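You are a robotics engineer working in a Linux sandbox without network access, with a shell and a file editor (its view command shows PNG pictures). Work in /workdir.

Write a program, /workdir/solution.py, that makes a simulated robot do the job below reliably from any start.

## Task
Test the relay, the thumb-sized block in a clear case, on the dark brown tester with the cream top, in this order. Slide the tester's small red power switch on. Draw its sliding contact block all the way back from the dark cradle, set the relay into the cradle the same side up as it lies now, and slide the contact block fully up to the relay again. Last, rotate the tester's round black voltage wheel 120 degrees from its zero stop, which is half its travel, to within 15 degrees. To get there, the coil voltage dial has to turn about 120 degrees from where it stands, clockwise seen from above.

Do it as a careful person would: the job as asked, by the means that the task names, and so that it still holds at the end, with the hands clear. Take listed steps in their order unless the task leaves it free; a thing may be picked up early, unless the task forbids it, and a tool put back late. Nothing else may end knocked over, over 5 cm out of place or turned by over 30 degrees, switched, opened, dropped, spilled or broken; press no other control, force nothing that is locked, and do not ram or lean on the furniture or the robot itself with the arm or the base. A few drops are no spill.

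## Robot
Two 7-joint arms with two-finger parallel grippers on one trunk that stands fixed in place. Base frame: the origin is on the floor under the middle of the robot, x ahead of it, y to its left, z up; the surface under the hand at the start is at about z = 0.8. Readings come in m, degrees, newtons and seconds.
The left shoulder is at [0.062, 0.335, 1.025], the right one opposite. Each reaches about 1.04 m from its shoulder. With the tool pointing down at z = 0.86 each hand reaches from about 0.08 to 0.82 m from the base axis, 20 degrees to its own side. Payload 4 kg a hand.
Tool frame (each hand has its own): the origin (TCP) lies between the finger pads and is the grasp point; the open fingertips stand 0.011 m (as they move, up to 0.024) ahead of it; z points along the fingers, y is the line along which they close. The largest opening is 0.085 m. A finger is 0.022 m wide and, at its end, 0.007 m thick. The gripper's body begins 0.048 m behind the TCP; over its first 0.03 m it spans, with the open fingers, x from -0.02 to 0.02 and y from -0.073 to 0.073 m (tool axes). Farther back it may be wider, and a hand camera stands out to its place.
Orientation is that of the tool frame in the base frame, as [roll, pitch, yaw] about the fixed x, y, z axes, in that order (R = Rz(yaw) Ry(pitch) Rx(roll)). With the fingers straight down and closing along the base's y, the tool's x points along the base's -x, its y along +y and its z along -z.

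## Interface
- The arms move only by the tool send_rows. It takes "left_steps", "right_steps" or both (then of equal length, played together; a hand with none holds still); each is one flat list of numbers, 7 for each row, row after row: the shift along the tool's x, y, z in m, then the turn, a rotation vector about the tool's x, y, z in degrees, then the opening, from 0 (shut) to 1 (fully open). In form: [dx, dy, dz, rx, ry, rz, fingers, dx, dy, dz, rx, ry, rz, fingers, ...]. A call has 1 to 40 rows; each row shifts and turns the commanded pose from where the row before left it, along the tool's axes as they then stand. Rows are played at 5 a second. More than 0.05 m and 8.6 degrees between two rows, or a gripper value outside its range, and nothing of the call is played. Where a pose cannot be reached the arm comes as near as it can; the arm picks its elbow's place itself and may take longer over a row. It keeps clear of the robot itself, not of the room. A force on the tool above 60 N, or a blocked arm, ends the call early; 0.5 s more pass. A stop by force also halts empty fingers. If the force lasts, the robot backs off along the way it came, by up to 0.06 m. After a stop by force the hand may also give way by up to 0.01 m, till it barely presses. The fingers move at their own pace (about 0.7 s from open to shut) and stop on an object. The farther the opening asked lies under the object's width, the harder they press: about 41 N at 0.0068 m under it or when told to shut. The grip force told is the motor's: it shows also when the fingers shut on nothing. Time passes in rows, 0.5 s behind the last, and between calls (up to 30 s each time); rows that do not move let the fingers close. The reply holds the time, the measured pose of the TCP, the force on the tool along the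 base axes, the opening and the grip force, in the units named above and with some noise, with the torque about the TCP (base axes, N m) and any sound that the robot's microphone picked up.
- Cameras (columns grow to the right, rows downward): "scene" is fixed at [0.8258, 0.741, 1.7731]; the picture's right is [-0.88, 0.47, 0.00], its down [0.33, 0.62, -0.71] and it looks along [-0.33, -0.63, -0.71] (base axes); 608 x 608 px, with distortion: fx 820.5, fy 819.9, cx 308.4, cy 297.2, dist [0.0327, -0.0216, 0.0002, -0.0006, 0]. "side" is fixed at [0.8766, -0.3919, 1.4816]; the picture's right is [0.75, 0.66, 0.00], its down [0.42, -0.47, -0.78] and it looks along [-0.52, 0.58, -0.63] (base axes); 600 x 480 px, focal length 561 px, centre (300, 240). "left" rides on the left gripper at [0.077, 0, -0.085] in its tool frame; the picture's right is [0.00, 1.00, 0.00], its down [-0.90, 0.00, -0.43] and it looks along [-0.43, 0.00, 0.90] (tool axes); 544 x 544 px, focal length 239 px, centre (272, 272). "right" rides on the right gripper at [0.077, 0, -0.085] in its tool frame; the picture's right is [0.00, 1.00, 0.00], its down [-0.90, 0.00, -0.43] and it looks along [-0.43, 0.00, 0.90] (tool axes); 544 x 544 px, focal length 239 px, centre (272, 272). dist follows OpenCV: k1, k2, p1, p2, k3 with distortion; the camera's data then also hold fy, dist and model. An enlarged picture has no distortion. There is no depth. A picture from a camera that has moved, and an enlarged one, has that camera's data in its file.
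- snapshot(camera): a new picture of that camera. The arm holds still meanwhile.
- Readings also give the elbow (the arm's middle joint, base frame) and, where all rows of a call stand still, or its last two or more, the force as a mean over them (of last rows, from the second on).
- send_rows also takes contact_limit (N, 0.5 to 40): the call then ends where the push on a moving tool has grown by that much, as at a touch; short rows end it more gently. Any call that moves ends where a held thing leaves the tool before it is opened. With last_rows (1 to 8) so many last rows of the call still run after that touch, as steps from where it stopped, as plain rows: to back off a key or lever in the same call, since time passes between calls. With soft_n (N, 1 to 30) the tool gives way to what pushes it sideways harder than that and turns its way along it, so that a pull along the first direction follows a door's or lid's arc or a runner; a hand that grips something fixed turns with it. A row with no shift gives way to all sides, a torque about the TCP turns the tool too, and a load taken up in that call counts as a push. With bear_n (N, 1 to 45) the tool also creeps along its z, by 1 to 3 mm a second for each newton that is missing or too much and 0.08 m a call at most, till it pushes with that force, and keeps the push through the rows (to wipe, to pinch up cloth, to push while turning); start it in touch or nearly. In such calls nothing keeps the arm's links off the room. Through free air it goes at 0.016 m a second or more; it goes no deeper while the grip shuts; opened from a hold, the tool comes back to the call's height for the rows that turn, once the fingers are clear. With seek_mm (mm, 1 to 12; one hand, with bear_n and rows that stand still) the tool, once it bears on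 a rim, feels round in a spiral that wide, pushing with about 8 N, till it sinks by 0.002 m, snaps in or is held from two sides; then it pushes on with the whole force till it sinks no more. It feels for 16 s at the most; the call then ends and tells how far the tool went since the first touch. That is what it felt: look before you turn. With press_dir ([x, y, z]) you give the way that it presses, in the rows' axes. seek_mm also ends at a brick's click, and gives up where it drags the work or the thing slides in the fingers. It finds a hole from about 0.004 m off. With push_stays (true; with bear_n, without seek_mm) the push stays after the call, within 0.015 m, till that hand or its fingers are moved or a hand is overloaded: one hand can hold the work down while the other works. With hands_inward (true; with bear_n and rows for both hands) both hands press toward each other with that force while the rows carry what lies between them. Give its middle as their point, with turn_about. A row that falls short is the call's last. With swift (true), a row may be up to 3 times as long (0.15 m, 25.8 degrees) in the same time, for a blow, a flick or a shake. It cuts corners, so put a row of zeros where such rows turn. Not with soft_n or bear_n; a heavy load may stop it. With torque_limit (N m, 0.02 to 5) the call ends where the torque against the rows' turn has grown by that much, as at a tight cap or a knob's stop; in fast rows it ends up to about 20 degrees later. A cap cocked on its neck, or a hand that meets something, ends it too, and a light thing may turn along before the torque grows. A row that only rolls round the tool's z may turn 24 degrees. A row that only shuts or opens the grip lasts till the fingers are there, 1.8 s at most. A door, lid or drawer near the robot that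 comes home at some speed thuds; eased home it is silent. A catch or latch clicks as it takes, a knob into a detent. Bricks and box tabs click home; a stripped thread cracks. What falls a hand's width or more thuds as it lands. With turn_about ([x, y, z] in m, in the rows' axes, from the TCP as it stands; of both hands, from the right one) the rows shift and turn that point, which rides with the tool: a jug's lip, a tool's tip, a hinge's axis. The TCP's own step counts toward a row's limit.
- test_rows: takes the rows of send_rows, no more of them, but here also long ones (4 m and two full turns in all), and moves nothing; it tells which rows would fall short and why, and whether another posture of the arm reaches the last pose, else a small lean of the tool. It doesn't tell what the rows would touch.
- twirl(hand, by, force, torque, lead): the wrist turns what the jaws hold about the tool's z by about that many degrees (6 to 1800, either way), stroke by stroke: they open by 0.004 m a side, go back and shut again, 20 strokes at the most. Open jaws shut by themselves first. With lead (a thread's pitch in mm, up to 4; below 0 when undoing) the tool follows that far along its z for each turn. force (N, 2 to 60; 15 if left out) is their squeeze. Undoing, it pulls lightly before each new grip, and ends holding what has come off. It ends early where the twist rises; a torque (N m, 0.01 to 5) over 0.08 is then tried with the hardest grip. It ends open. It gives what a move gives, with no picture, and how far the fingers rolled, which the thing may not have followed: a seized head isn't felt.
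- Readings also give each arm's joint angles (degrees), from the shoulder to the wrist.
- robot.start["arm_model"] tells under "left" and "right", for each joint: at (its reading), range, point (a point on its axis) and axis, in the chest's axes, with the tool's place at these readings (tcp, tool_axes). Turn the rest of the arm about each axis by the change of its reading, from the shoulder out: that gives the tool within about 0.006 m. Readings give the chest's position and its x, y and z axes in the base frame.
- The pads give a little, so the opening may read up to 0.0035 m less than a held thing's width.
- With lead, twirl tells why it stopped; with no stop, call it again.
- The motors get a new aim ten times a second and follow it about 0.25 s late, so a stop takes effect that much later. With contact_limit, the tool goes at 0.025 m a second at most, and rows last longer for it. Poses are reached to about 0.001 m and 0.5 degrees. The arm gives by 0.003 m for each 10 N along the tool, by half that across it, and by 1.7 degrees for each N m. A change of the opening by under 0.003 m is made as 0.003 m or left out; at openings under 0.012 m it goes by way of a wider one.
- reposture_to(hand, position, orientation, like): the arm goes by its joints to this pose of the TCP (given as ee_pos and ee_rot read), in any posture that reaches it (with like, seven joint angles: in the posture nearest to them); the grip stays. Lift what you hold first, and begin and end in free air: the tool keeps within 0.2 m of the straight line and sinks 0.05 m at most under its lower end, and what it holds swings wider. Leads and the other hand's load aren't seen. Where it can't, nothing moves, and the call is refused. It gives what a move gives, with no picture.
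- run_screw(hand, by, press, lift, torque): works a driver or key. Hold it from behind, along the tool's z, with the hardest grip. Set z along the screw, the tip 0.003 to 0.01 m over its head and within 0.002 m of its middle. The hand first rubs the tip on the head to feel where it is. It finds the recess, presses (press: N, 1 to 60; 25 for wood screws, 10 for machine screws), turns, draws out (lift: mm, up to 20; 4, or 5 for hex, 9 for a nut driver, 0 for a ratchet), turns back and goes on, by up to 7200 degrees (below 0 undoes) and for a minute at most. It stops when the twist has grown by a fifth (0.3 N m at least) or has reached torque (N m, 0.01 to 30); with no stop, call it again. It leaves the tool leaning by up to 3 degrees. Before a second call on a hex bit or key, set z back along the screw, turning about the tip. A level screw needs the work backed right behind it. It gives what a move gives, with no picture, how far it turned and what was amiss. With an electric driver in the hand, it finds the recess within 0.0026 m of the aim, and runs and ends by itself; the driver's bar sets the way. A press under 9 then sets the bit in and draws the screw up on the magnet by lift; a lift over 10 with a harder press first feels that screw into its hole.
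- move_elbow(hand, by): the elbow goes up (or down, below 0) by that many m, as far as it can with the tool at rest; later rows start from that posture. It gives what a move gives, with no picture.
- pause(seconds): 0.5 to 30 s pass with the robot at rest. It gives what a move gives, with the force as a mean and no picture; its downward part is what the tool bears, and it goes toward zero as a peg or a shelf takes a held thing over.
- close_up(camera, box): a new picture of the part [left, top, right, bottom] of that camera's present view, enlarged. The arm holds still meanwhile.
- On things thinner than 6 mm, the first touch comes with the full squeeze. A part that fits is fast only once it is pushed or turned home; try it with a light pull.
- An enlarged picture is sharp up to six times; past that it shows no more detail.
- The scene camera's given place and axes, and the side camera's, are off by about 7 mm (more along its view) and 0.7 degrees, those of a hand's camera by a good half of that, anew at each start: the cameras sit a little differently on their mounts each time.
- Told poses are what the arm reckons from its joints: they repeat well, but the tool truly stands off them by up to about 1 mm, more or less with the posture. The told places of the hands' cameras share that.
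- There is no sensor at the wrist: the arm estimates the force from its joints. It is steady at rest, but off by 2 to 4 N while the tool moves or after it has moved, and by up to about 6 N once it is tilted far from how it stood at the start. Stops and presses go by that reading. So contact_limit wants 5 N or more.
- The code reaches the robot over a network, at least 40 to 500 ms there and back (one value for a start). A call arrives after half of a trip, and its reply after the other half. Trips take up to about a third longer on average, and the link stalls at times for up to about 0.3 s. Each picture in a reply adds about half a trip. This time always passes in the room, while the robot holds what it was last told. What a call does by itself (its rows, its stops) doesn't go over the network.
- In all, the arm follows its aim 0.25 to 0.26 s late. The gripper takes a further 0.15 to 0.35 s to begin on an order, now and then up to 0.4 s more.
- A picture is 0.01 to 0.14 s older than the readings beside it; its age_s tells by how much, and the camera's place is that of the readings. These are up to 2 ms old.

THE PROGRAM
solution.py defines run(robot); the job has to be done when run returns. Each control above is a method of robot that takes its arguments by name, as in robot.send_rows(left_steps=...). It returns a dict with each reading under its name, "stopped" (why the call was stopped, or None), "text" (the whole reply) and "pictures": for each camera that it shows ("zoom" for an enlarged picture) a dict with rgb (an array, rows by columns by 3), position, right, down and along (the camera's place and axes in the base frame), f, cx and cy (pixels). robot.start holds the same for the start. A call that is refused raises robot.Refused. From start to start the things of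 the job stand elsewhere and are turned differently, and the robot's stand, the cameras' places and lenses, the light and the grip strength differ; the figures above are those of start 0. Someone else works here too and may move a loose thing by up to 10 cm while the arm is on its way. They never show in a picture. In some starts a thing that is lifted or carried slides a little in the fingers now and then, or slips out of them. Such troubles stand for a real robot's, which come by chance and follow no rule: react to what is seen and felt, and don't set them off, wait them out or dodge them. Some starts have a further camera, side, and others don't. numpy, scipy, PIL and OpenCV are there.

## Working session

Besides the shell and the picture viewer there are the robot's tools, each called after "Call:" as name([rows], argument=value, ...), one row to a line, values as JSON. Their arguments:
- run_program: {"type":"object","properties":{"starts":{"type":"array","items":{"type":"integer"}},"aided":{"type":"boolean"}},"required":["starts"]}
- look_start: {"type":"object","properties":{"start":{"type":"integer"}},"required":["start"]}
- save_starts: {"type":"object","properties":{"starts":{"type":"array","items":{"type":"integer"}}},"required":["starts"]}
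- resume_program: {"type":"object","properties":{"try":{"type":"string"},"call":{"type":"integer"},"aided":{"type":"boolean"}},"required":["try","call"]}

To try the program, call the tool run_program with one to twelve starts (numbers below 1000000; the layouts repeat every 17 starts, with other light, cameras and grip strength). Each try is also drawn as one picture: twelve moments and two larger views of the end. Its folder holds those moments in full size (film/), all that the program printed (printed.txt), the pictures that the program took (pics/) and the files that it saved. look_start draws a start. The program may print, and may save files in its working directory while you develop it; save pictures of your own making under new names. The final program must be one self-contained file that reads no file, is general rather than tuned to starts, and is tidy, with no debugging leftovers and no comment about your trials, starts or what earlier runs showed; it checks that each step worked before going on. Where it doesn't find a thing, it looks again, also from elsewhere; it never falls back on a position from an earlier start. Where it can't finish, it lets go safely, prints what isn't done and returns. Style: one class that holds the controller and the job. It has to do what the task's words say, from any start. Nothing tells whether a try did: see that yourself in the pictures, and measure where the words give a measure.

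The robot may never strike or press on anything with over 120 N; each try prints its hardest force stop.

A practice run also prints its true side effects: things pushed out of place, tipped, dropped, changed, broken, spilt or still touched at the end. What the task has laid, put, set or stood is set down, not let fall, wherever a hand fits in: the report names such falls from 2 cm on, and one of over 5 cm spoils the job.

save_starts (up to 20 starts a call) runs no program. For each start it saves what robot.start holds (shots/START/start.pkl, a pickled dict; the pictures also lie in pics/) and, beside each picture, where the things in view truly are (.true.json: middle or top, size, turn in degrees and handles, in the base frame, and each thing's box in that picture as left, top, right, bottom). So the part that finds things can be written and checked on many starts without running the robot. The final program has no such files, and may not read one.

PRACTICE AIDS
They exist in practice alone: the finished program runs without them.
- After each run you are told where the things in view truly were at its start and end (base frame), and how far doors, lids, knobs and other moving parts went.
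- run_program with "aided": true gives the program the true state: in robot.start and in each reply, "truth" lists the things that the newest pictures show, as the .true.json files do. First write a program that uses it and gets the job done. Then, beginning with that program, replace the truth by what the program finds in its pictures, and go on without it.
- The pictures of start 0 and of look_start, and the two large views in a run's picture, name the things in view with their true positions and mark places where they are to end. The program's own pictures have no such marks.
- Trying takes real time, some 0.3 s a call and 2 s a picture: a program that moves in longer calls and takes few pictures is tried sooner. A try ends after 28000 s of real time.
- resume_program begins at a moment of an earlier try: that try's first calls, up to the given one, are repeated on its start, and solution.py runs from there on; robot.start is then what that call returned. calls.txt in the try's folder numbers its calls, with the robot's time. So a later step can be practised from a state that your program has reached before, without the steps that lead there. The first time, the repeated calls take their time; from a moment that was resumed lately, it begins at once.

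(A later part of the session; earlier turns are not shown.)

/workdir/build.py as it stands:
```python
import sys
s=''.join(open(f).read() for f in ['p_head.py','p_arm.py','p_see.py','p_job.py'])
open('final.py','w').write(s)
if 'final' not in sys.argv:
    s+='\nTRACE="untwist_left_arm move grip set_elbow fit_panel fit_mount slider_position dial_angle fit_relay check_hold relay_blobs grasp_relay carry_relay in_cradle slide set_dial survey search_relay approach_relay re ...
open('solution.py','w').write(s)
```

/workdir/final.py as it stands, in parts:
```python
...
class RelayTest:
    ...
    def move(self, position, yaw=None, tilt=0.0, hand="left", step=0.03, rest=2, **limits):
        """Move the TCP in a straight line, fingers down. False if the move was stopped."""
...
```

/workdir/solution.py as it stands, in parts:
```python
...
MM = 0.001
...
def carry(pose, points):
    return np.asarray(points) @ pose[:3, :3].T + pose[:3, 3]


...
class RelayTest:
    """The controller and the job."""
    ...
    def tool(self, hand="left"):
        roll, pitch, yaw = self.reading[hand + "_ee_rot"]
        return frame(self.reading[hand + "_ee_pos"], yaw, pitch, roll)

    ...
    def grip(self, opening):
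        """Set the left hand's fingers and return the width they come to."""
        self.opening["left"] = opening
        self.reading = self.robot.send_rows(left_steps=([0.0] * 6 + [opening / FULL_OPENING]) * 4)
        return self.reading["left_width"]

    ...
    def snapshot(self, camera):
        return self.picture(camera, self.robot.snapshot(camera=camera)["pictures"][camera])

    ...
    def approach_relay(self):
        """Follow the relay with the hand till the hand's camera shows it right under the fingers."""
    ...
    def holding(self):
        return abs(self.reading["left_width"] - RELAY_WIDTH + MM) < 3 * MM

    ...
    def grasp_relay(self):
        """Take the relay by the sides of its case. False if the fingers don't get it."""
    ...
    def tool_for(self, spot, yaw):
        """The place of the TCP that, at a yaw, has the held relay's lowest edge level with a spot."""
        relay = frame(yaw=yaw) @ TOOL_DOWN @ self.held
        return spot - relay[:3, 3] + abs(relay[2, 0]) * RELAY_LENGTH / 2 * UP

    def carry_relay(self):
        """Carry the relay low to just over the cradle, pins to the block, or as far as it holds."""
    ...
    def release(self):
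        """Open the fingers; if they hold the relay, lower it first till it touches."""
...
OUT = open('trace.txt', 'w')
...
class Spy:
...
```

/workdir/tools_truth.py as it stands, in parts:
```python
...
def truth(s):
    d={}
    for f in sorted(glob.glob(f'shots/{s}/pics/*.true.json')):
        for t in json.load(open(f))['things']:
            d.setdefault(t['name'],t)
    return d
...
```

Call:
run_program(starts=[4,15,1,2], aided=true)

```text
start 4: the program ran to its end; ended at 164 s after 87 calls; force stops 0; side effects: none; picture: runs/010_start4/film.png
truly, at the start (base frame, m): relay tester power switch middle [0.564, 0.088, 0.845], slid to 0.0 (shut 0.0, open 0.012); contact block middle [0.617, 0.128, 0.855], slid to 0.0195 (shut 0.0, open 0.02); clear relay middle [0.28, 0.101, 0.81], turned 153.0 degrees; relay cradle top [0.588, 0.128, 0.841], turned -90.0 degrees; coil voltage dial middle [0.584, 0.032, 0.846], turned to 0.0 degrees (shut 0.0, open 240.0); chip tester test key middle [0.568, -0.238, 0.84], slid to -0.0 (shut 0.0, open 0.002); test socket lid middle [0.613, -0.244, 0.853], turned to -0.0 degrees (shut 0.0, open 105.0); chip tester power switch middle [0.567, -0.306, 0.845], slid to 0.0 (shut 0.0, open 0.012); spare memory chip middle [0.524, -0.118, 0.806], turned -90.0 degrees; spare memory chip middle [0.55, -0.118, 0.806], turned -98.0 degrees; spare memory chip middle [0.576, -0.118, 0.806], turned -82.0 degrees; chip tray middle [0.55, -0.09, 0.805], turned -90.0 degrees; chip tester middle [0.595, -0.28, 0.828], turned -90.0 degrees; window EPROM middle [0.523, -0.068, 0.806], turned -94.0 degrees; window EPROM middle [0.55, -0.068, 0.806], turned -89.0 degrees; window EPROM middle [0.577, -0.068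, 0.806], turned -94.0 degrees
truly, at the end (base frame, m): relay tester power switch middle [0.564, 0.076, 0.845], slid to 0.012 (shut 0.0, open 0.012); contact block middle [0.617, 0.128, 0.855], slid to 0.0194 (shut 0.0, open 0.02); clear relay middle [0.585, 0.128, 0.851], turned -90.0 degrees; relay cradle top [0.588, 0.128, 0.841], turned -90.0 degrees; coil voltage dial middle [0.584, 0.032, 0.846], turned to 120.0 degrees (shut 0.0, open 240.0); sprung relay contacts middle [0.608, 0.127, 0.852], slid to 0.0018 (shut 0.0, open 0.004); relay tester middle [0.594, 0.08, 0.822], turned -90.0 degrees; window EPROM middle [0.577, -0.068, 0.806], turned -94.0 degrees; window EPROM middle [0.55, -0.068, 0.806], turned -89.0 degrees; window EPROM middle [0.523, -0.068, 0.806], turned -94.0 degrees; chip tray middle [0.55, -0.09, 0.805], turned -90.0 degrees; spare memory chip middle [0.576, -0.118, 0.806], turned -82.0 degrees; spare memory chip middle [0.55, -0.118, 0.806], turned -98.0 degrees; spare memory chip middle [0.524, -0.118, 0.806], turned -90.0 degrees; red scrap tray middle [0.85, 0.145, 0.813], turned -90.0 degrees; eraser drawer middle [0.81, -0.09, 0.817], slid to 0.0 (shut 0.0, open 0.1)
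truly, parts that move: relay tester power switch slides from 0 (shut) to 12 (open) mm: 0 at the start, 0 to 12 on the way, 12 at the end; contact block slides from 0 (shut) to 20 (open) mm: 19.5 at the start, -0 to 19.5 on the way, 19.4 at the end; coil voltage dial turns from 0 (shut) to 240 (open) degrees: 0 at the start, 0 to 120 on the way, 120 at the end; chip tester test key slides from 0 (shut) to 2 (open) mm: -0 at the start, -0 to -0 on the way, -0 at the end; test socket lid turns from 0 (shut) to 105 (open) degrees: -0 at the start, -0 to -0 on the way, -0 at the end; chip tester power switch slides from 0 (shut) to 12 (open) mm: 0 at the start, 0 to 0 on the way, 0 at the end; sprung relay contacts slides from 0 (shut) to 4 (open) mm: -0 at the start, -0 to 1.9 on the way, 1.8 at the end; UV eraser start key slides from 0 (shut) to 2 (open) mm: -0 at the start, -0 to -0 on the way, -0 at the end
The relay is in the tester, the power is on and the dial is set.

start 15: the program ran to its end; ended at 166 s after 98 calls; force stops 0; side effects: none; picture: runs/010_start15/film.png
truly, at the start (base frame, m): relay tester power switch middle [0.564, 0.088, 0.845], slid to 0.0 (shut 0.0, open 0.012); contact block middle [0.617, 0.128, 0.855], slid to 0.0195 (shut 0.0, open 0.02); clear relay middle [0.402, 0.033, 0.81], turned -126.0 degrees; relay cradle top [0.588, 0.128, 0.841], turned -90.0 degrees; coil voltage dial middle [0.584, 0.032, 0.846], turned to 0.0 degrees (shut 0.0, open 240.0); test socket lid middle [0.613, -0.244, 0.853], turned to -0.0 degrees (shut 0.0, open 105.0); chip tester test key middle [0.568, -0.238, 0.84], slid to -0.0 (shut 0.0, open 0.002); chip tester power switch middle [0.567, -0.306, 0.845], slid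 to 0.0 (shut 0.0, open 0.012); spare memory chip middle [0.576, -0.118, 0.806], turned -82.0 degrees; chip tester middle [0.595, -0.28, 0.828], turned -90.0 degrees; spare memory chip middle [0.55, -0.118, 0.806], turned -98.0 degrees; UV eraser power switch middle [0.806, -0.106, 0.879], slid to 0.0 (shut 0.0, open 0.012); spare memory chip middle [0.524, -0.118, 0.806], turned -90.0 degrees; window EPROM middle [0.577, -0.068, 0.806], turned -94.0 degrees; chip tray middle [0.55, -0.09, 0.805], turned -90.0 degrees; window EPROM middle [0.55, -0.068, 0.806], turned -89.0 degrees
truly, at the end (base frame, m): relay tester power switch middle [0.564, 0.076, 0.845], slid to 0.012 (shut 0.0, open 0.012); contact block middle [0.617, 0.128, 0.855], slid to 0.0194 (shut 0.0, open 0.02); clear relay middle [0.585, 0.128, 0.851], turned -90.0 degrees; relay cradle top [0.588, 0.128, 0.841], turned -90.0 degrees; coil voltage dial middle [0.584, 0.032, 0.846], turned to 120.0 degrees (shut 0.0, open 240.0); sprung relay contacts middle [0.608, 0.127, 0.852], slid to 0.0018 (shut 0.0, open 0.004); relay tester middle [0.594, 0.08, 0.822], turned -90.0 degrees; window EPROM middle [0.577, -0.068, 0.806], turned -94.0 degrees; window EPROM middle [0.55, -0.068, 0.806], turned -89.0 degrees; UV eraser start key middle [0.807, -0.058, 0.874], slid to -0.0 (shut 0.0, open 0.002); window EPROM middle [0.523, -0.068, 0.806], turned -94.0 degrees; chip tray middle [0.55, -0.09, 0.805], turned -90.0 degrees; spare memory chip middle [0.576, -0.118, 0.806], turned -82.0 degrees; UV eraser power switch middle [0.806, -0.106, 0.879], slid to 0.0 (shut 0.0, open 0.012); spare memory chip middle [0.55, -0.118, 0.806], turned -98.0 degrees; spare memory chip middle [0.524, -0.118, 0.806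], turned -90.0 degrees
truly, parts that move: relay tester power switch slides from 0 (shut) to 12 (open) mm: 0 at the start, 0 to 12 on the way, 12 at the end; contact block slides from 0 (shut) to 20 (open) mm: 19.5 at the start, -0 to 19.5 on the way, 19.4 at the end; coil voltage dial turns from 0 (shut) to 240 (open) degrees: 0 at the start, 0 to 120 on the way, 120 at the end; test socket lid turns from 0 (shut) to 105 (open) degrees: -0 at the start, -0 to -0 on the way, -0 at the end; chip tester test key slides from 0 (shut) to 2 (open) mm: -0 at the start, -0 to -0 on the way, -0 at the end; chip tester power switch slides from 0 (shut) to 12 (open) mm: 0 at the start, 0 to 0 on the way, 0 at the end; UV eraser power switch slides from 0 (shut) to 12 (open) mm: 0 at the start, 0 to 0 on the way, 0 at the end; UV eraser start key slides from 0 (shut) to 2 (open) mm: -0 at the start, -0 to -0 on the way, -0 at the end
The relay is in the tester, the power is on and the dial is set.

start 1: the program ran to its end; ended at 140 s after 89 calls; force stops 0; side effects: none; picture: runs/010_start1/film.png
truly, at the start (base frame, m): relay tester power switch middle [0.564, 0.088, 0.845], slid to 0.0 (shut 0.0, open 0.012); contact block middle [0.617, 0.128, 0.855], slid to 0.0195 (shut 0.0, open 0.02); clear relay middle [0.294, 0.049, 0.81], turned 170.0 degrees; relay cradle top [0.588, 0.128, 0.841], turned -90.0 degrees; coil voltage dial middle [0.584, 0.032, 0.846], turned to 0.0 degrees (shut 0.0, open 240.0); chip tester test key middle [0.568, -0.238, 0.84], slid to -0.0 (shut 0.0, open 0.002); test socket lid middle [0.613, -0.244, 0.853], turned to -0.0 degrees (shut 0.0, open 105.0); spare memory chip middle [0.524, -0.118, 0.806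], turned -90.0 degrees; chip tester power switch middle [0.567, -0.306, 0.845], slid to 0.0 (shut 0.0, open 0.012); spare memory chip middle [0.55, -0.118, 0.806], turned -98.0 degrees; spare memory chip middle [0.576, -0.118, 0.806], turned -82.0 degrees; chip tray middle [0.55, -0.09, 0.805], turned -90.0 degrees; window EPROM middle [0.523, -0.068, 0.806], turned -94.0 degrees; window EPROM middle [0.55, -0.068, 0.806], turned -89.0 degrees; chip tester middle [0.595, -0.28, 0.828], turned -90.0 degrees; window EPROM middle [0.577, -0.068, 0.806], turned -94.0 degrees
truly, at the end (base frame, m): relay tester power switch middle [0.564, 0.076, 0.845], slid to 0.012 (shut 0.0, open 0.012); contact block middle [0.617, 0.128, 0.855], slid to 0.0194 (shut 0.0, open 0.02); clear relay middle [0.585, 0.128, 0.851], turned -90.0 degrees; relay cradle top [0.588, 0.128, 0.841], turned -90.0 degrees; coil voltage dial middle [0.584, 0.032, 0.846], turned to 119.6 degrees (shut 0.0, open 240.0); sprung relay contacts middle [0.608, 0.127, 0.852], slid to 0.0018 (shut 0.0, open 0.004); relay tester middle [0.594, 0.08, 0.822], turned -90.0 degrees; window EPROM middle [0.577, -0.068, 0.806], turned -94.0 degrees; window EPROM middle [0.55, -0.068, 0.806], turned -89.0 degrees; UV eraser start key middle [0.807, -0.058, 0.874], slid to -0.0 (shut 0.0, open 0.002); window EPROM middle [0.523, -0.068, 0.806], turned -94.0 degrees; chip tray middle [0.55, -0.09, 0.805], turned -90.0 degrees; spare memory chip middle [0.576, -0.118, 0.806], turned -82.0 degrees; UV eraser power switch middle [0.806, -0.106, 0.879], slid to 0.0 (shut 0.0, open 0.012); spare memory chip middle [0.55, -0.118, 0.806], turned -98.0 degrees; spare memory chip middle [0.524, -0.118, 0.806], turned -90.0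 degrees
truly, parts that move: relay tester power switch slides from 0 (shut) to 12 (open) mm: 0 at the start, 0 to 12 on the way, 12 at the end; contact block slides from 0 (shut) to 20 (open) mm: 19.5 at the start, -0 to 19.5 on the way, 19.4 at the end; coil voltage dial turns from 0 (shut) to 240 (open) degrees: 0 at the start, 0 to 119.6 on the way, 119.6 at the end; chip tester test key slides from 0 (shut) to 2 (open) mm: -0 at the start, -0 to -0 on the way, -0 at the end; test socket lid turns from 0 (shut) to 105 (open) degrees: -0 at the start, -0 to -0 on the way, -0 at the end; chip tester power switch slides from 0 (shut) to 12 (open) mm: 0 at the start, 0 to 0 on the way, 0 at the end; sprung relay contacts slides from 0 (shut) to 4 (open) mm: -0 at the start, -0 to 1.9 on the way, 1.8 at the end; UV eraser start key slides from 0 (shut) to 2 (open) mm: -0 at the start, -0 to -0 on the way, -0 at the end
The relay is in the tester, the power is on and the dial is set.

start 2: the program ran to its end; ended at 153 s after 96 calls; force stops 0; side effects: none; picture: runs/010_start2/film.png
truly, at the start (base frame, m): relay tester power switch middle [0.564, 0.088, 0.845], slid to 0.0 (shut 0.0, open 0.012); contact block middle [0.617, 0.128, 0.855], slid to 0.0195 (shut 0.0, open 0.02); clear relay middle [0.419, -0.161, 0.81], turned 166.0 degrees; relay cradle top [0.588, 0.128, 0.841], turned -90.0 degrees; coil voltage dial middle [0.584, 0.032, 0.846], turned to 0.0 degrees (shut 0.0, open 240.0); chip tester test key middle [0.568, -0.238, 0.84], slid to -0.0 (shut 0.0, open 0.002); test socket lid middle [0.613, -0.244, 0.853], turned to -0.0 degrees (shut 0.0, open 105.0); chip tester power switch middle [0.567, -0.306, 0.845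], slid to 0.0 (shut 0.0, open 0.012); chip tester middle [0.595, -0.28, 0.828], turned -90.0 degrees; spare memory chip middle [0.524, -0.118, 0.806], turned -90.0 degrees; spare memory chip middle [0.55, -0.118, 0.806], turned -98.0 degrees; spare memory chip middle [0.576, -0.118, 0.806], turned -82.0 degrees; sprung relay contacts middle [0.606, 0.127, 0.852], slid to -0.0 (shut 0.0, open 0.004); chip tray middle [0.55, -0.09, 0.805], turned -90.0 degrees; window EPROM middle [0.523, -0.068, 0.806], turned -94.0 degrees; window EPROM middle [0.55, -0.068, 0.806], turned -89.0 degrees
truly, at the end (base frame, m): relay tester power switch middle [0.564, 0.076, 0.845], slid to 0.012 (shut 0.0, open 0.012); contact block middle [0.617, 0.128, 0.855], slid to 0.0194 (shut 0.0, open 0.02); clear relay middle [0.585, 0.128, 0.851], turned -90.0 degrees; relay cradle top [0.588, 0.128, 0.841], turned -90.0 degrees; coil voltage dial middle [0.584, 0.032, 0.846], turned to 119.1 degrees (shut 0.0, open 240.0); sprung relay contacts middle [0.608, 0.127, 0.852], slid to 0.0018 (shut 0.0, open 0.004); relay tester middle [0.594, 0.08, 0.822], turned -90.0 degrees; window EPROM middle [0.577, -0.068, 0.806], turned -94.0 degrees; window EPROM middle [0.55, -0.068, 0.806], turned -89.0 degrees; UV eraser start key middle [0.807, -0.058, 0.874], slid to -0.0 (shut 0.0, open 0.002); window EPROM middle [0.523, -0.068, 0.806], turned -94.0 degrees; chip tray middle [0.55, -0.09, 0.805], turned -90.0 degrees; spare memory chip middle [0.576, -0.118, 0.806], turned -82.0 degrees; spare memory chip middle [0.55, -0.118, 0.806], turned -98.0 degrees; spare memory chip middle [0.524, -0.118, 0.806], turned -90.0 degrees; red scrap tray middle [0.85, 0.145, 0.813], turned -90.0 degrees
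truly, parts that move: relay tester power switch slides from 0 (shut) to 12 (open) mm: 0 at the start, 0 to 12 on the way, 12 at the end; contact block slides from 0 (shut) to 20 (open) mm: 19.5 at the start, -0 to 19.5 on the way, 19.4 at the end; coil voltage dial turns from 0 (shut) to 240 (open) degrees: 0 at the start, 0 to 119.1 on the way, 119.1 at the end; chip tester test key slides from 0 (shut) to 2 (open) mm: -0 at the start, -0 to -0 on the way, -0 at the end; test socket lid turns from 0 (shut) to 105 (open) degrees: -0 at the start, -0 to -0 on the way, -0 at the end; chip tester power switch slides from 0 (shut) to 12 (open) mm: 0 at the start, 0 to 0 on the way, 0 at the end; sprung relay contacts slides from 0 (shut) to 4 (open) mm: -0 at the start, -0 to 1.9 on the way, 1.8 at the end; UV eraser start key slides from 0 (shut) to 2 (open) mm: -0 at the start, -0 to -0 on the way, -0 at the end
The relay is in the tester, the power is on and the dial is set.
```

```bash
cd /workdir && cat > rel.sh <<'E'
#!/bin/bash
# relay-related lines of the traces
for r in "$@"; do echo "== $r"; grep -E "fit_relay|check_hold|stopped|in_cradle|grasp_relay" $r/trace.txt | sed -E 's/^ *//; s/fit_relay \((pic[0-9]+), [^)]*\)\) +->/\1/; s/cpu.*//; s/move.*\| (t[0-9]+ \[[^]]*\]) F(\[[^]]*\]) (w[0-9.]+).*stopped/\1 \2 \3 stopped/' | cut -c1-150; done
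E
chmod +x rel.sh; ./rel.sh runs/010_start15 runs/010_start1 runs/010_start2
```

```text
== runs/010_start15
pic10 (0.23068026, [552.0 127.2 838.6 y-90.8 p7.7])  | TRUE ([0.402, 0.033, 0.81], -36.0, 0) 
pic12 (0.8368331, [385.5 36.7 800.6 y-36.2 p-0.0])  | TRUE ([0.402, 0.033, 0.81], -36.0, 0) 
pic13 (0.8782794, [400.5 32.8 800.6 y-35.6 p-0.0])  | TRUE ([0.402, 0.033, 0.81], -36.0, 0) 
pic14 (0.8396483, [400.7 32.8 800.6 y-35.6 p-0.0])  | TRUE ([0.402, 0.033, 0.81], -36.0, 0) 
grasp_relay ()  -> True  
t87 [422.7 81.7 850.3 y144.4 p-0.0] [1.0, -0.3, 1.1] w0.0185 stopped in row 4 (left hand): the held thing left the tool; the commanded pose is now the
pic15 (0.85133016, [423.1 76.9 800.6 y-35.0 p-0.0])  | TRUE ([0.424, 0.077, 0.81], -35.0, 0) 
grasp_relay ()  -> True  
pic16 (0.8324491, [487.9 126.9 819.2 y0.5 p-0.5])  | TRUE ([0.49, 0.127, 0.83], 0.0, 0) 
check_hold ()  -> True  | held [-3.1 0.0 -30.8 y-180.0 p-0.5] 
pic17 (0.7966902, [487.2 127.3 848.8 y0.5 p0.4])  | TRUE ([0.489, 0.127, 0.86], 0.0, 0) 
check_hold ()  -> True  | held [-2.8 0.0 -31.0 y-180.0 p0.4] 
pic18 (0.7174114, [587.8 128.2 848.9 y0.5 p-0.7])  | TRUE ([0.59, 0.128, 0.86], 0.0, 0) 
check_hold ()  -> True  | held [-3.0 0.0 -30.8 y-180.0 p-0.8] 
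t117 [584.6 128.8 871.6 y-179.5 p0.0] [1.2, 0.3, 1.6] w0.0263 stopped in row 8 (left hand): the force on the tool changed by as much as was asked; the
pic19 (0.73802, [588.6 128.6 841.6 y0.7 p-0.0])  | TRUE ([0.59, 0.128, 0.851], 0.0, 0) 
in_cradle ([588.6 128.6 841.6 y0.7 p-0.0])  -> True  
pic23 (0.7002249, [584.1 129.1 841.6 y0.7 p-0.0])  | TRUE ([0.585, 0.128, 0.851], 0.0, 0) 
in_cradle ([584.1 129.1 841.6 y0.7 p-0.0])  -> True  
== runs/010_start1
pic10 (0.20598347, [553.0 119.1 839.0 y-87.4 p-7.5])  | TRUE ([0.294, 0.049, 0.81], 260.0, 0) 
pic12 (0.7519922, [284.2 59.5 799.0 y-101.2 p-0.0])  | TRUE ([0.294, 0.049, 0.81], 260.0, 0) 
pic13 (0.8362675, [294.5 48.9 799.0 y-100.6 p-0.0])  | TRUE ([0.294, 0.049, 0.81], 260.0, 0) 
pic14 (0.8379926, [294.0 49.5 799.0 y-100.6 p-0.0])  | TRUE ([0.294, 0.049, 0.81], 260.0, 0) 
grasp_relay ()  -> True  
pic15 (0.82905245, [489.1 126.9 818.4 y0.1 p-1.4])  | TRUE ([0.49, 0.127, 0.83], 0.0, 0) 
check_hold ()  -> True  | held [-3.6 0.0 -30.2 y-180.0 p-1.4] 
pic16 (0.8101026, [488.3 127.2 847.6 y0.1 p-1.0])  | TRUE ([0.49, 0.128, 0.86], 0.0, 0) 
check_hold ()  -> True  | held [-3.2 0.0 -30.6 y-180.0 p-0.9] 
pic17 (0.68234444, [587.8 127.2 847.0 y0.1 p-1.0])  | TRUE ([0.589, 0.128, 0.859], 0.0, 0) 
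check_hold ()  -> True  | held [-3.2 0.0 -30.6 y-180.0 p-0.9] 
t97 [585.1 126.9 869.9 y-179.9 p-0.0] [-1.6, 1.8, 0.1] w0.0265 stopped in row 9 (left hand): the force on the tool changed by as much as was asked; th
pic18 (0.71808237, [588.8 127.0 840.0 y-0.0 p-0.0])  | TRUE ([0.59, 0.128, 0.851], 0.0, 0) 
in_cradle ([588.8 127.0 840.0 y-0.0 p-0.0])  -> True  
pic22 (0.76966923, [584.9 127.0 840.0 y-0.0 p-0.0])  | TRUE ([0.585, 0.128, 0.851], 0.0, 0) 
in_cradle ([584.9 127.0 840.0 y-0.0 p-0.0])  -> True  
== runs/010_start2
pic10 (0.23006347, [553.5 125.7 839.3 y-90.9 p5.8])  | TRUE ([0.419, -0.161, 0.81], 256.0, 0) 
pic12 (0.8439887, [435.2 -176.2 800.4 y-103.8 p-0.0])  | TRUE ([0.419, -0.161, 0.81], 256.0, 0) 
pic13 (0.75368726, [418.9 -161.2 800.4 y-103.8 p-0.0])  | TRUE ([0.419, -0.161, 0.81], 256.0, 0) 
pic14 (0.7960136, [419.2 -160.8 800.4 y-104.3 p-0.0])  | TRUE ([0.419, -0.161, 0.81], 256.0, 0) 
grasp_relay ()  -> True  
pic15 (0.8112237, [489.9 127.3 817.9 y-0.3 p1.1])  | TRUE ([0.492, 0.128, 0.828], 0.0, 3) 
check_hold ()  -> True  | held [-2.6 0.0 -31.6 y180.0 p1.2] 
pic16 (0.7594256, [490.4 127.5 848.4 y-0.4 p1.0])  | TRUE ([0.492, 0.128, 0.859], 0.0, 3) 
check_hold ()  -> True  | held [-2.6 0.0 -31.6 y180.0 p1.2] 
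pic17 (0.6890013, [588.4 127.6 847.9 y-0.4 p1.9])  | TRUE ([0.59, 0.129, 0.859], 0.0, 3) 
check_hold ()  -> True  | held [-2.4 0.0 -31.8 y180.0 p1.8] 
t107 [587.0 127.0 873.2 y179.6 p-0.3] [-0.1, -1.4, 0.7] w0.0262 stopped in row 9 (left hand): the force on the tool changed by as much as was asked; t
pic18 (0.7223338, [590.5 126.9 841.4 y-0.6 p-0.0])  | TRUE ([0.591, 0.128, 0.851], 0.0, 0) 
in_cradle ([590.5 126.9 841.4 y-0.6 p-0.0])  -> True  
pic22 (0.72519237, [584.9 127.1 841.4 y-0.0 p-0.0])  | TRUE ([0.585, 0.128, 0.851], 0.0, 0) 
in_cradle ([584.9 127.1 841.4 y-0.0 p-0.0])  -> True  
```

```bash
cd /workdir && cat > e5.py <<'E'


class Dev2(Dev):
    def drop_at(self, x, y, z=10, turn=0):
        self.approach_relay(); self.grasp_relay(); self.carry_relay()
        if not self.holding(): print("lost"); self.release(); return
        yaw = self.yaw + turn
        self.move(self.tool_for(carry(self.tester, np.array([x, y, z]) * MM), yaw), yaw, rest=3)
        self.relay, self.held = self.tool() @ self.held, None
        self.grip(.04)
    def seat_relay(self):
        RelayTest.seat_relay(self)
        rs = np.random.RandomState(int(abs(self.robot.start["left_ee_pos"][0]) * 1e4))
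        faults = [(-52, 48), (-40, 48), (-25, 48), (-60, 48), (-11, 54), (-11, 41), (-33, 48), (-20, 48, 10, 25), (-46, 48)]
        for f in [faults[i] for i in rs.permutation(len(faults))[:5]] + [(rs.choice([-68, -74, -80, -90, -100]), 48)]:
            print("FAULT", f, file=OUT)
            self.drop_at(*f); self.snapshot("side" if "side" in self.cameras else "scene")
            c = self.truth.get("clear relay", {}); n = len(self.log)
            print(f, "lies", np.round(carry(inv(self.tester), c.get("centre", [0, 0, 0])) * 1000), "tilt", c.get("tilt"), end=" ")
            RelayTest.seat_relay(self)
            c = self.truth.get("clear relay", {})
            print("->", np.round(carry(inv(self.tester), c.get("centre", [0, 0, 0])) * 1000), c.get("tilt"), "pics", len(self.log) - n)
def run(robot):
    spy = Spy(robot); d = spy.dev = Dev2(spy)
    try: d.run()
    finally: pickle.dump(d.log, open("log.pkl", "wb"))
E
python3 build.py && cat e5.py >> solution.py
```

```text
(no output)
```

Call:
run_program(starts=[0,4,3,7], aided=true)

```text
start 0: the program ran to its end; ended at 511 s after 359 calls; force stops 0; side effects: relay tipped; picture: runs/011_start0/film.png
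truly, at the start (base frame, m): relay tester power switch middle [0.614, 0.088, 0.845], slid to 0.0 (shut 0.0, open 0.012); contact block middle [0.667, 0.128, 0.855], slid to 0.0195 (shut 0.0, open 0.02); clear relay middle [0.323, -0.064, 0.81], turned -83.0 degrees; relay cradle top [0.638, 0.128, 0.841], turned -90.0 degrees; coil voltage dial middle [0.634, 0.032, 0.846], turned to 0.0 degrees (shut 0.0, open 240.0); spare memory chip middle [0.574, -0.118, 0.806], turned -90.0 degrees; window EPROM middle [0.573, -0.068, 0.806], turned -94.0 degrees; spare memory chip middle [0.6, -0.118, 0.806], turned -98.0 degrees; chip tester test key middle [0.618, -0.238, 0.84], slid to -0.0 (shut 0.0, open 0.002); window EPROM middle [0.6, -0.068, 0.806], turned -89.0 degrees; chip tray middle [0.6, -0.09, 0.805], turned -90.0 degrees; spare memory chip middle [0.626, -0.118, 0.806], turned -82.0 degrees; window EPROM middle [0.627, -0.068, 0.806], turned -94.0 degrees; chip tester power switch middle [0.617, -0.306, 0.845], slid to 0.0 (shut 0.0, open 0.012); test socket lid middle [0.663, -0.244, 0.853], turned to -0.0 degrees (shut 0.0, open 105.0); chip tester middle [0.645, -0.28, 0.828], turned -90.0 degrees
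truly, at the end (base frame, m): relay tester power switch middle [0.614, 0.076, 0.845], slid to 0.012 (shut 0.0, open 0.012); contact block middle [0.667, 0.128, 0.855], slid to 0.0194 (shut 0.0, open 0.02); clear relay middle [0.635, 0.128, 0.851], turned 90.0 degrees; relay cradle top [0.638, 0.128, 0.841], turned -90.0 degrees; coil voltage dial middle [0.634, 0.032, 0.846], turned to 120.7 degrees (shut 0.0, open 240.0); sprung relay contacts middle [0.658, 0.127, 0.852], slid to 0.0018 (shut 0.0, open 0.004); relay tester middle [0.644, 0.08, 0.822], turned -90.0 degrees; window EPROM middle [0.627, -0.068, 0.806], turned -94.0 degrees; window EPROM middle [0.6, -0.068, 0.806], turned -89.0 degrees; UV eraser start key middle [0.857, -0.058, 0.874], slid to -0.0 (shut 0.0, open 0.002); window EPROM middle [0.573, -0.068, 0.806], turned -94.0 degrees; chip tray middle [0.6, -0.09, 0.805], turned -90.0 degrees; spare memory chip middle [0.626, -0.118, 0.806], turned -82.0 degrees; UV eraser power switch middle [0.856, -0.106, 0.879], slid to 0.0 (shut 0.0, open 0.012); spare memory chip middle [0.6, -0.118, 0.806], turned -98.0 degrees; spare memory chip middle [0.574, -0.118, 0.806], turned -90.0 degrees
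truly, parts that move: relay tester power switch slides from 0 (shut) to 12 (open) mm: 0 at the start, 0 to 12 on the way, 12 at the end; contact block slides from 0 (shut) to 20 (open) mm: 19.5 at the start, -0 to 19.5 on the way, 19.4 at the end; coil voltage dial turns from 0 (shut) to 240 (open) degrees: 0 at the start, 0 to 120.7 on the way, 120.7 at the end; chip tester test key slides from 0 (shut) to 2 (open) mm: -0 at the start, -0 to -0 on the way, -0 at the end; chip tester power switch slides from 0 (shut) to 12 (open) mm: 0 at the start, 0 to 0 on the way, 0 at the end; test socket lid turns from 0 (shut) to 105 (open) degrees: -0 at the start, -0 to -0 on the way, -0 at the end; sprung relay contacts slides from 0 (shut) to 4 (open) mm: -0 at the start, -0 to 1.9 on the way, 1.8 at the end; UV eraser start key slides from 0 (shut) to 2 (open) mm: -0 at the start, -0 to -0 on the way, -0 at the end
(-40, 48) lies [-50.  46.  15.] tilt 13 -> [-15.  48.  13.] 0 pics 7
(-25, 48) lies [-21.  47.  15.] tilt 9 -> [-10.  48.  13.] 0 pics 6
(-52, 48) lies [-58.  48.  10.] tilt 0 -> [-12.  48.  13.] 0 pics 7
(-11, 41) lies [-11.  42.  16.] tilt 11 -> [-11.  48.  13.] 0 pics 6
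(-46, 48) lies [-50.  48.  15.] tilt 13 -> [-11.  49.  13.] 0 pics 6
(np.int64(-90), 48) lies [-127.   51.  -28.] tilt 180 -> [-10.  48.  13.] 180 pics 19
Stopped: the relay hasn't stayed in the cradle. Not done: the last check.

start 4: the program ran to its end; ended at 483 s after 295 calls; force stops 0; side effects: none; picture: runs/011_start4/film.png
truly, at the start (base frame, m): relay tester power switch middle [0.564, 0.088, 0.845], slid to 0.0 (shut 0.0, open 0.012); contact block middle [0.617, 0.128, 0.855], slid to 0.0195 (shut 0.0, open 0.02); clear relay middle [0.28, 0.101, 0.81], turned 153.0 degrees; relay cradle top [0.588, 0.128, 0.841], turned -90.0 degrees; coil voltage dial middle [0.584, 0.032, 0.846], turned to 0.0 degrees (shut 0.0, open 240.0); chip tester test key middle [0.568, -0.238, 0.84], slid to -0.0 (shut 0.0, open 0.002); test socket lid middle [0.613, -0.244, 0.853], turned to -0.0 degrees (shut 0.0, open 105.0); chip tester power switch middle [0.567, -0.306, 0.845], slid to 0.0 (shut 0.0, open 0.012); spare memory chip middle [0.524, -0.118, 0.806], turned -90.0 degrees; spare memory chip middle [0.55, -0.118, 0.806], turned -98.0 degrees; spare memory chip middle [0.576, -0.118, 0.806], turned -82.0 degrees; chip tray middle [0.55, -0.09, 0.805], turned -90.0 degrees; chip tester middle [0.595, -0.28, 0.828], turned -90.0 degrees; window EPROM middle [0.523, -0.068, 0.806], turned -94.0 degrees; window EPROM middle [0.55, -0.068, 0.806], turned -89.0 degrees; window EPROM middle [0.577, -0.068, 0.806], turned -94.0 degrees
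truly, at the end (base frame, m): relay tester power switch middle [0.564, 0.076, 0.845], slid to 0.012 (shut 0.0, open 0.012); contact block middle [0.617, 0.128, 0.855], slid to 0.0194 (shut 0.0, open 0.02); clear relay middle [0.585, 0.128, 0.851], turned -90.0 degrees; relay cradle top [0.588, 0.128, 0.841], turned -90.0 degrees; coil voltage dial middle [0.584, 0.032, 0.846], turned to 121.3 degrees (shut 0.0, open 240.0); sprung relay contacts middle [0.608, 0.127, 0.852], slid to 0.0018 (shut 0.0, open 0.004); relay tester middle [0.594, 0.08, 0.822], turned -90.0 degrees; window EPROM middle [0.577, -0.068, 0.806], turned -94.0 degrees; window EPROM middle [0.55, -0.068, 0.806], turned -89.0 degrees; window EPROM middle [0.523, -0.068, 0.806], turned -94.0 degrees; chip tray middle [0.55, -0.09, 0.805], turned -90.0 degrees; spare memory chip middle [0.576, -0.118, 0.806], turned -82.0 degrees; spare memory chip middle [0.55, -0.118, 0.806], turned -98.0 degrees; spare memory chip middle [0.524, -0.118, 0.806], turned -90.0 degrees; red scrap tray middle [0.85, 0.145, 0.813], turned -90.0 degrees; relay tester cord middle [0.874, 0.056, 0.816]
truly, parts that move: relay tester power switch slides from 0 (shut) to 12 (open) mm: 0 at the start, 0 to 12 on the way, 12 at the end; contact block slides from 0 (shut) to 20 (open) mm: 19.5 at the start, -0 to 19.5 on the way, 19.4 at the end; coil voltage dial turns from 0 (shut) to 240 (open) degrees: 0 at the start, 0 to 121.3 on the way, 121.3 at the end; chip tester test key slides from 0 (shut) to 2 (open) mm: -0 at the start, -0 to -0 on the way, -0 at the end; test socket lid turns from 0 (shut) to 105 (open) degrees: -0 at the start, -0 to -0 on the way, -0 at the end; chip tester power switch slides from 0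 (shut) to 12 (open) mm: 0 at the start, 0 to 0 on the way, 0 at the end; sprung relay contacts slides from 0 (shut) to 4 (open) mm: -0 at the start, -0 to 1.9 on the way, 1.8 at the end; UV eraser start key slides from 0 (shut) to 2 (open) mm: -0 at the start, -0 to -0 on the way, -0 at the end
(-46, 48) lies [-51.  49.  15.] tilt 12 -> [-11.  47.  13.] 0 pics 6
(-11, 54) lies [-9. 53. 16.] tilt 11 -> [-9. 51. 16.] 10 pics 4
(-60, 48) lies [-58.  47.  10.] tilt 0 -> [-10.  48.  13.] 0 pics 6
(-52, 48) lies [-60.  50.  10.] tilt 0 -> [-10.  48.  13.] 0 pics 6
(-20, 48, 10, 25) lies [-18.  49.  17.] tilt 0 -> [-10.  48.  13.] 0 pics 6
(np.int64(-68), 48) lies [-66.  48.  10.] tilt 0 -> [-10.  48.  13.] 0 pics 5
The relay is in the tester, the power is on and the dial is set.

start 3: the program ran to its end; ended at 571 s after 329 calls; force stops 0; side effects: relay tipped; picture: runs/011_start3/film.png
truly, at the start (base frame, m): relay tester power switch middle [0.619, 0.108, 0.845], slid to 0.0 (shut 0.0, open 0.012); contact block middle [0.628, 0.173, 0.855], slid to 0.0195 (shut 0.0, open 0.02); clear relay middle [0.514, -0.176, 0.81], turned 10.0 degrees; relay cradle top [0.608, 0.153, 0.841], turned -45.0 degrees; coil voltage dial middle [0.673, 0.082, 0.846], turned to 0.0 degrees (shut 0.0, open 240.0); sprung relay contacts middle [0.621, 0.165, 0.852], slid to -0.0 (shut 0.0, open 0.004); relay tester middle [0.646, 0.123, 0.822], turned -45.0 degrees; sponge middle [0.424, 0.495, 0.836]
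truly, at the end (base frame, m): relay tester power switch middle [0.628, 0.099, 0.845], slid to 0.012 (shut 0.0, open 0.012); contact block middle [0.628, 0.173, 0.855], slid to 0.0194 (shut 0.0, open 0.02); clear relay middle [0.606, 0.151, 0.851], turned 135.0 degrees; relay cradle top [0.608, 0.153, 0.841], turned -45.0 degrees; coil voltage dial middle [0.673, 0.082, 0.846], turned to 120.1 degrees (shut 0.0, open 240.0); sprung relay contacts middle [0.622, 0.166, 0.852], slid to 0.0018 (shut 0.0, open 0.004); relay tester middle [0.646, 0.123, 0.822], turned -45.0 degrees; window EPROM middle [0.739, 0.007, 0.806], turned -48.0 degrees; window EPROM middle [0.72, -0.012, 0.806], turned -44.0 degrees; UV eraser start key middle [0.894, 0.176, 0.874], slid to -0.0 (shut 0.0, open 0.002); window EPROM middle [0.701, -0.032, 0.806], turned -49.0 degrees; chip tray middle [0.735, -0.028, 0.805], turned -45.0 degrees; spare memory chip middle [0.774, -0.029, 0.806], turned -37.0 degrees; spare memory chip middle [0.755, -0.048, 0.806], turned -53.0 degrees; UV eraser power switch middle [0.928, 0.142, 0.879], slid to 0.0 (shut 0.0, open 0.012); spare memory chip middle [0.737, -0.066, 0.806], turned -45.0 degrees
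truly, parts that move: relay tester power switch slides from 0 (shut) to 12 (open) mm: 0 at the start, 0 to 12 on the way, 12 at the end; contact block slides from 0 (shut) to 20 (open) mm: 19.5 at the start, -0 to 19.5 on the way, 19.4 at the end; coil voltage dial turns from 0 (shut) to 240 (open) degrees: 0 at the start, 0 to 120.3 on the way, 120.1 at the end; sprung relay contacts slides from 0 (shut) to 4 (open) mm: -0 at the start, -0 to 1.9 on the way, 1.8 at the end; UV eraser start key slides from 0 (shut) to 2 (open) mm: -0 at the start, -0 to -0 on the way, -0 at the end; UV eraser power switch slides from 0 (shut) to 12 (open) mm: 0 at the start, 0 to 0 on the way, 0 at the end; eraser drawer slides from 0 (shut) to 100 (open) mm: 0 at the start, 0 to 0 on the way, 0 at the end; chip tester test key slides from 0 (shut) to 2 (open) mm: -0 at the start, -0 to -0 on the way, -0 at the end
(-11, 41) lies [-11.  42.  15.] tilt 11 -> [-13.  47.  12.] 0 pics 6
(-25, 48) lies [-22.  48.  15.] tilt 9 -> [-9. 48. 12.] 0 pics 6
(-11, 54) lies [-10.  53.  15.] tilt 11 -> [-9. 52. 15.] 10 pics 4
(-46, 48) lies [-49.  48.  14.] tilt 14 -> [-15.  48.  12.] 0 pics 6
(-60, 48) lies [-59.  55.   9.] tilt 0 -> [-11.  47.  12.] 0 pics 6
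(np.int64(-90), 48) lies [-127.   48.  -29.] tilt 180 -> [-11.  48.  12.] 180 pics 9
Stopped: the relay hasn't stayed in the cradle. Not done: the last check.

start 7: the program ran to its end; ended at 382 s after 356 calls; force stops 0; side effects: relay tipped; clear relay was let fall 4 cm into its place; picture: runs/011_start7/film.png
truly, at the start (base frame, m): relay tester power switch middle [0.564, 0.088, 0.845], slid to 0.0 (shut 0.0, open 0.012); contact block middle [0.617, 0.128, 0.855], slid to 0.0195 (shut 0.0, open 0.02); clear relay middle [0.414, 0.064, 0.81], turned -104.0 degrees; relay cradle top [0.588, 0.128, 0.841], turned -90.0 degrees; coil voltage dial middle [0.584, 0.032, 0.846], turned to 0.0 degrees (shut 0.0, open 240.0); test socket lid middle [0.613, -0.244, 0.853], turned to -0.0 degrees (shut 0.0, open 105.0); chip tester test key middle [0.568, -0.238, 0.84], slid to -0.0 (shut 0.0, open 0.002); chip tester power switch middle [0.567, -0.306, 0.845], slid to 0.0 (shut 0.0, open 0.012); chip tester middle [0.595, -0.28, 0.828], turned -90.0 degrees; spare memory chip middle [0.576, -0.118, 0.806], turned -82.0 degrees; spare memory chip middle [0.55, -0.118, 0.806], turned -98.0 degrees; spare memory chip middle [0.524, -0.118, 0.806], turned -90.0 degrees; chip tray middle [0.55, -0.09, 0.805], turned -90.0 degrees; window EPROM middle [0.577, -0.068, 0.806], turned -94.0 degrees; window EPROM middle [0.55, -0.068, 0.806], turned -89.0 degrees; window EPROM middle [0.523, -0.068, 0.806], turned -94.0 degrees
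truly, at the end (base frame, m): relay tester power switch middle [0.564, 0.076, 0.845], slid to 0.012 (shut 0.0, open 0.012); contact block middle [0.636, 0.128, 0.855], slid to 0.0 (shut 0.0, open 0.02); clear relay middle [0.507, 0.091, 0.813], turned 129.0 degrees; relay cradle top [0.588, 0.128, 0.841], turned -90.0 degrees; coil voltage dial middle [0.584, 0.032, 0.846], turned to 0.0 degrees (shut 0.0, open 240.0); sprung relay contacts middle [0.625, 0.127, 0.852], slid to -0.0 (shut 0.0, open 0.004); relay tester middle [0.594, 0.08, 0.822], turned -90.0 degrees; window EPROM middle [0.577, -0.068, 0.806], turned -94.0 degrees; window EPROM middle [0.55, -0.068, 0.806], turned -89.0 degrees; UV eraser start key middle [0.807, -0.058, 0.874], slid to -0.0 (shut 0.0, open 0.002); window EPROM middle [0.523, -0.068, 0.806], turned -94.0 degrees; chip tray middle [0.55, -0.09, 0.805], turned -90.0 degrees; spare memory chip middle [0.576, -0.118, 0.806], turned -82.0 degrees; UV eraser power switch middle [0.806, -0.106, 0.879], slid to 0.0 (shut 0.0, open 0.012); spare memory chip middle [0.55, -0.118, 0.806], turned -98.0 degrees; spare memory chip middle [0.524, -0.118, 0.806], turned -90.0 degrees
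truly, parts that move: relay tester power switch slides from 0 (shut) to 12 (open) mm: 0 at the start, 0 to 12 on the way, 12 at the end; contact block slides from 0 (shut) to 20 (open) mm: 19.5 at the start, -0 to 19.5 on the way, 0 at the end; coil voltage dial turns from 0 (shut) to 240 (open) degrees: 0 at the start, 0 to 0 on the way, 0 at the end; test socket lid turns from 0 (shut) to 105 (open) degrees: -0 at the start, -0 to -0 on the way, -0 at the end; chip tester test key slides from 0 (shut) to 2 (open) mm: -0 at the start, -0 to -0 on the way, -0 at the end; chip tester power switch slides from 0 (shut) to 12 (open) mm: 0 at the start, 0 to 0 on the way, 0 at the end; UV eraser power switch slides from 0 (shut) to 12 (open) mm: 0 at the start, 0 to 0 on the way, 0 at the end; sprung relay contacts slides from 0 (shut) to 4 (open) mm: -0 at the start, -0 to -0 on the way, -0 at the end
(-60, 48) lies [-58.  47.  10.] tilt 0 -> [-9. 47. 13.] 0 pics 6
(-46, 48) lies [-51.  49.  15.] tilt 13 -> [-14.  48.  13.] 0 pics 6
(-25, 48) lies [-21.  48.  15.] tilt 9 -> [-8. 47. 13.] 0 pics 6
(-11, 54) lies [-8. 52. 16.] tilt 10 -> [-8. 52. 16.] 10 pics 2
(-33, 48) lies [-27.  50.  16.] tilt 12 -> [-6. 48. 13.] 0 pics 6
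(np.int64(-74), 48) lies [-93.  11. -25.] tilt 90 Stopped: the relay isn't to be seen. Not done: setting the relay into the cradle, sliding the block up, turning the dial, the last check.
```

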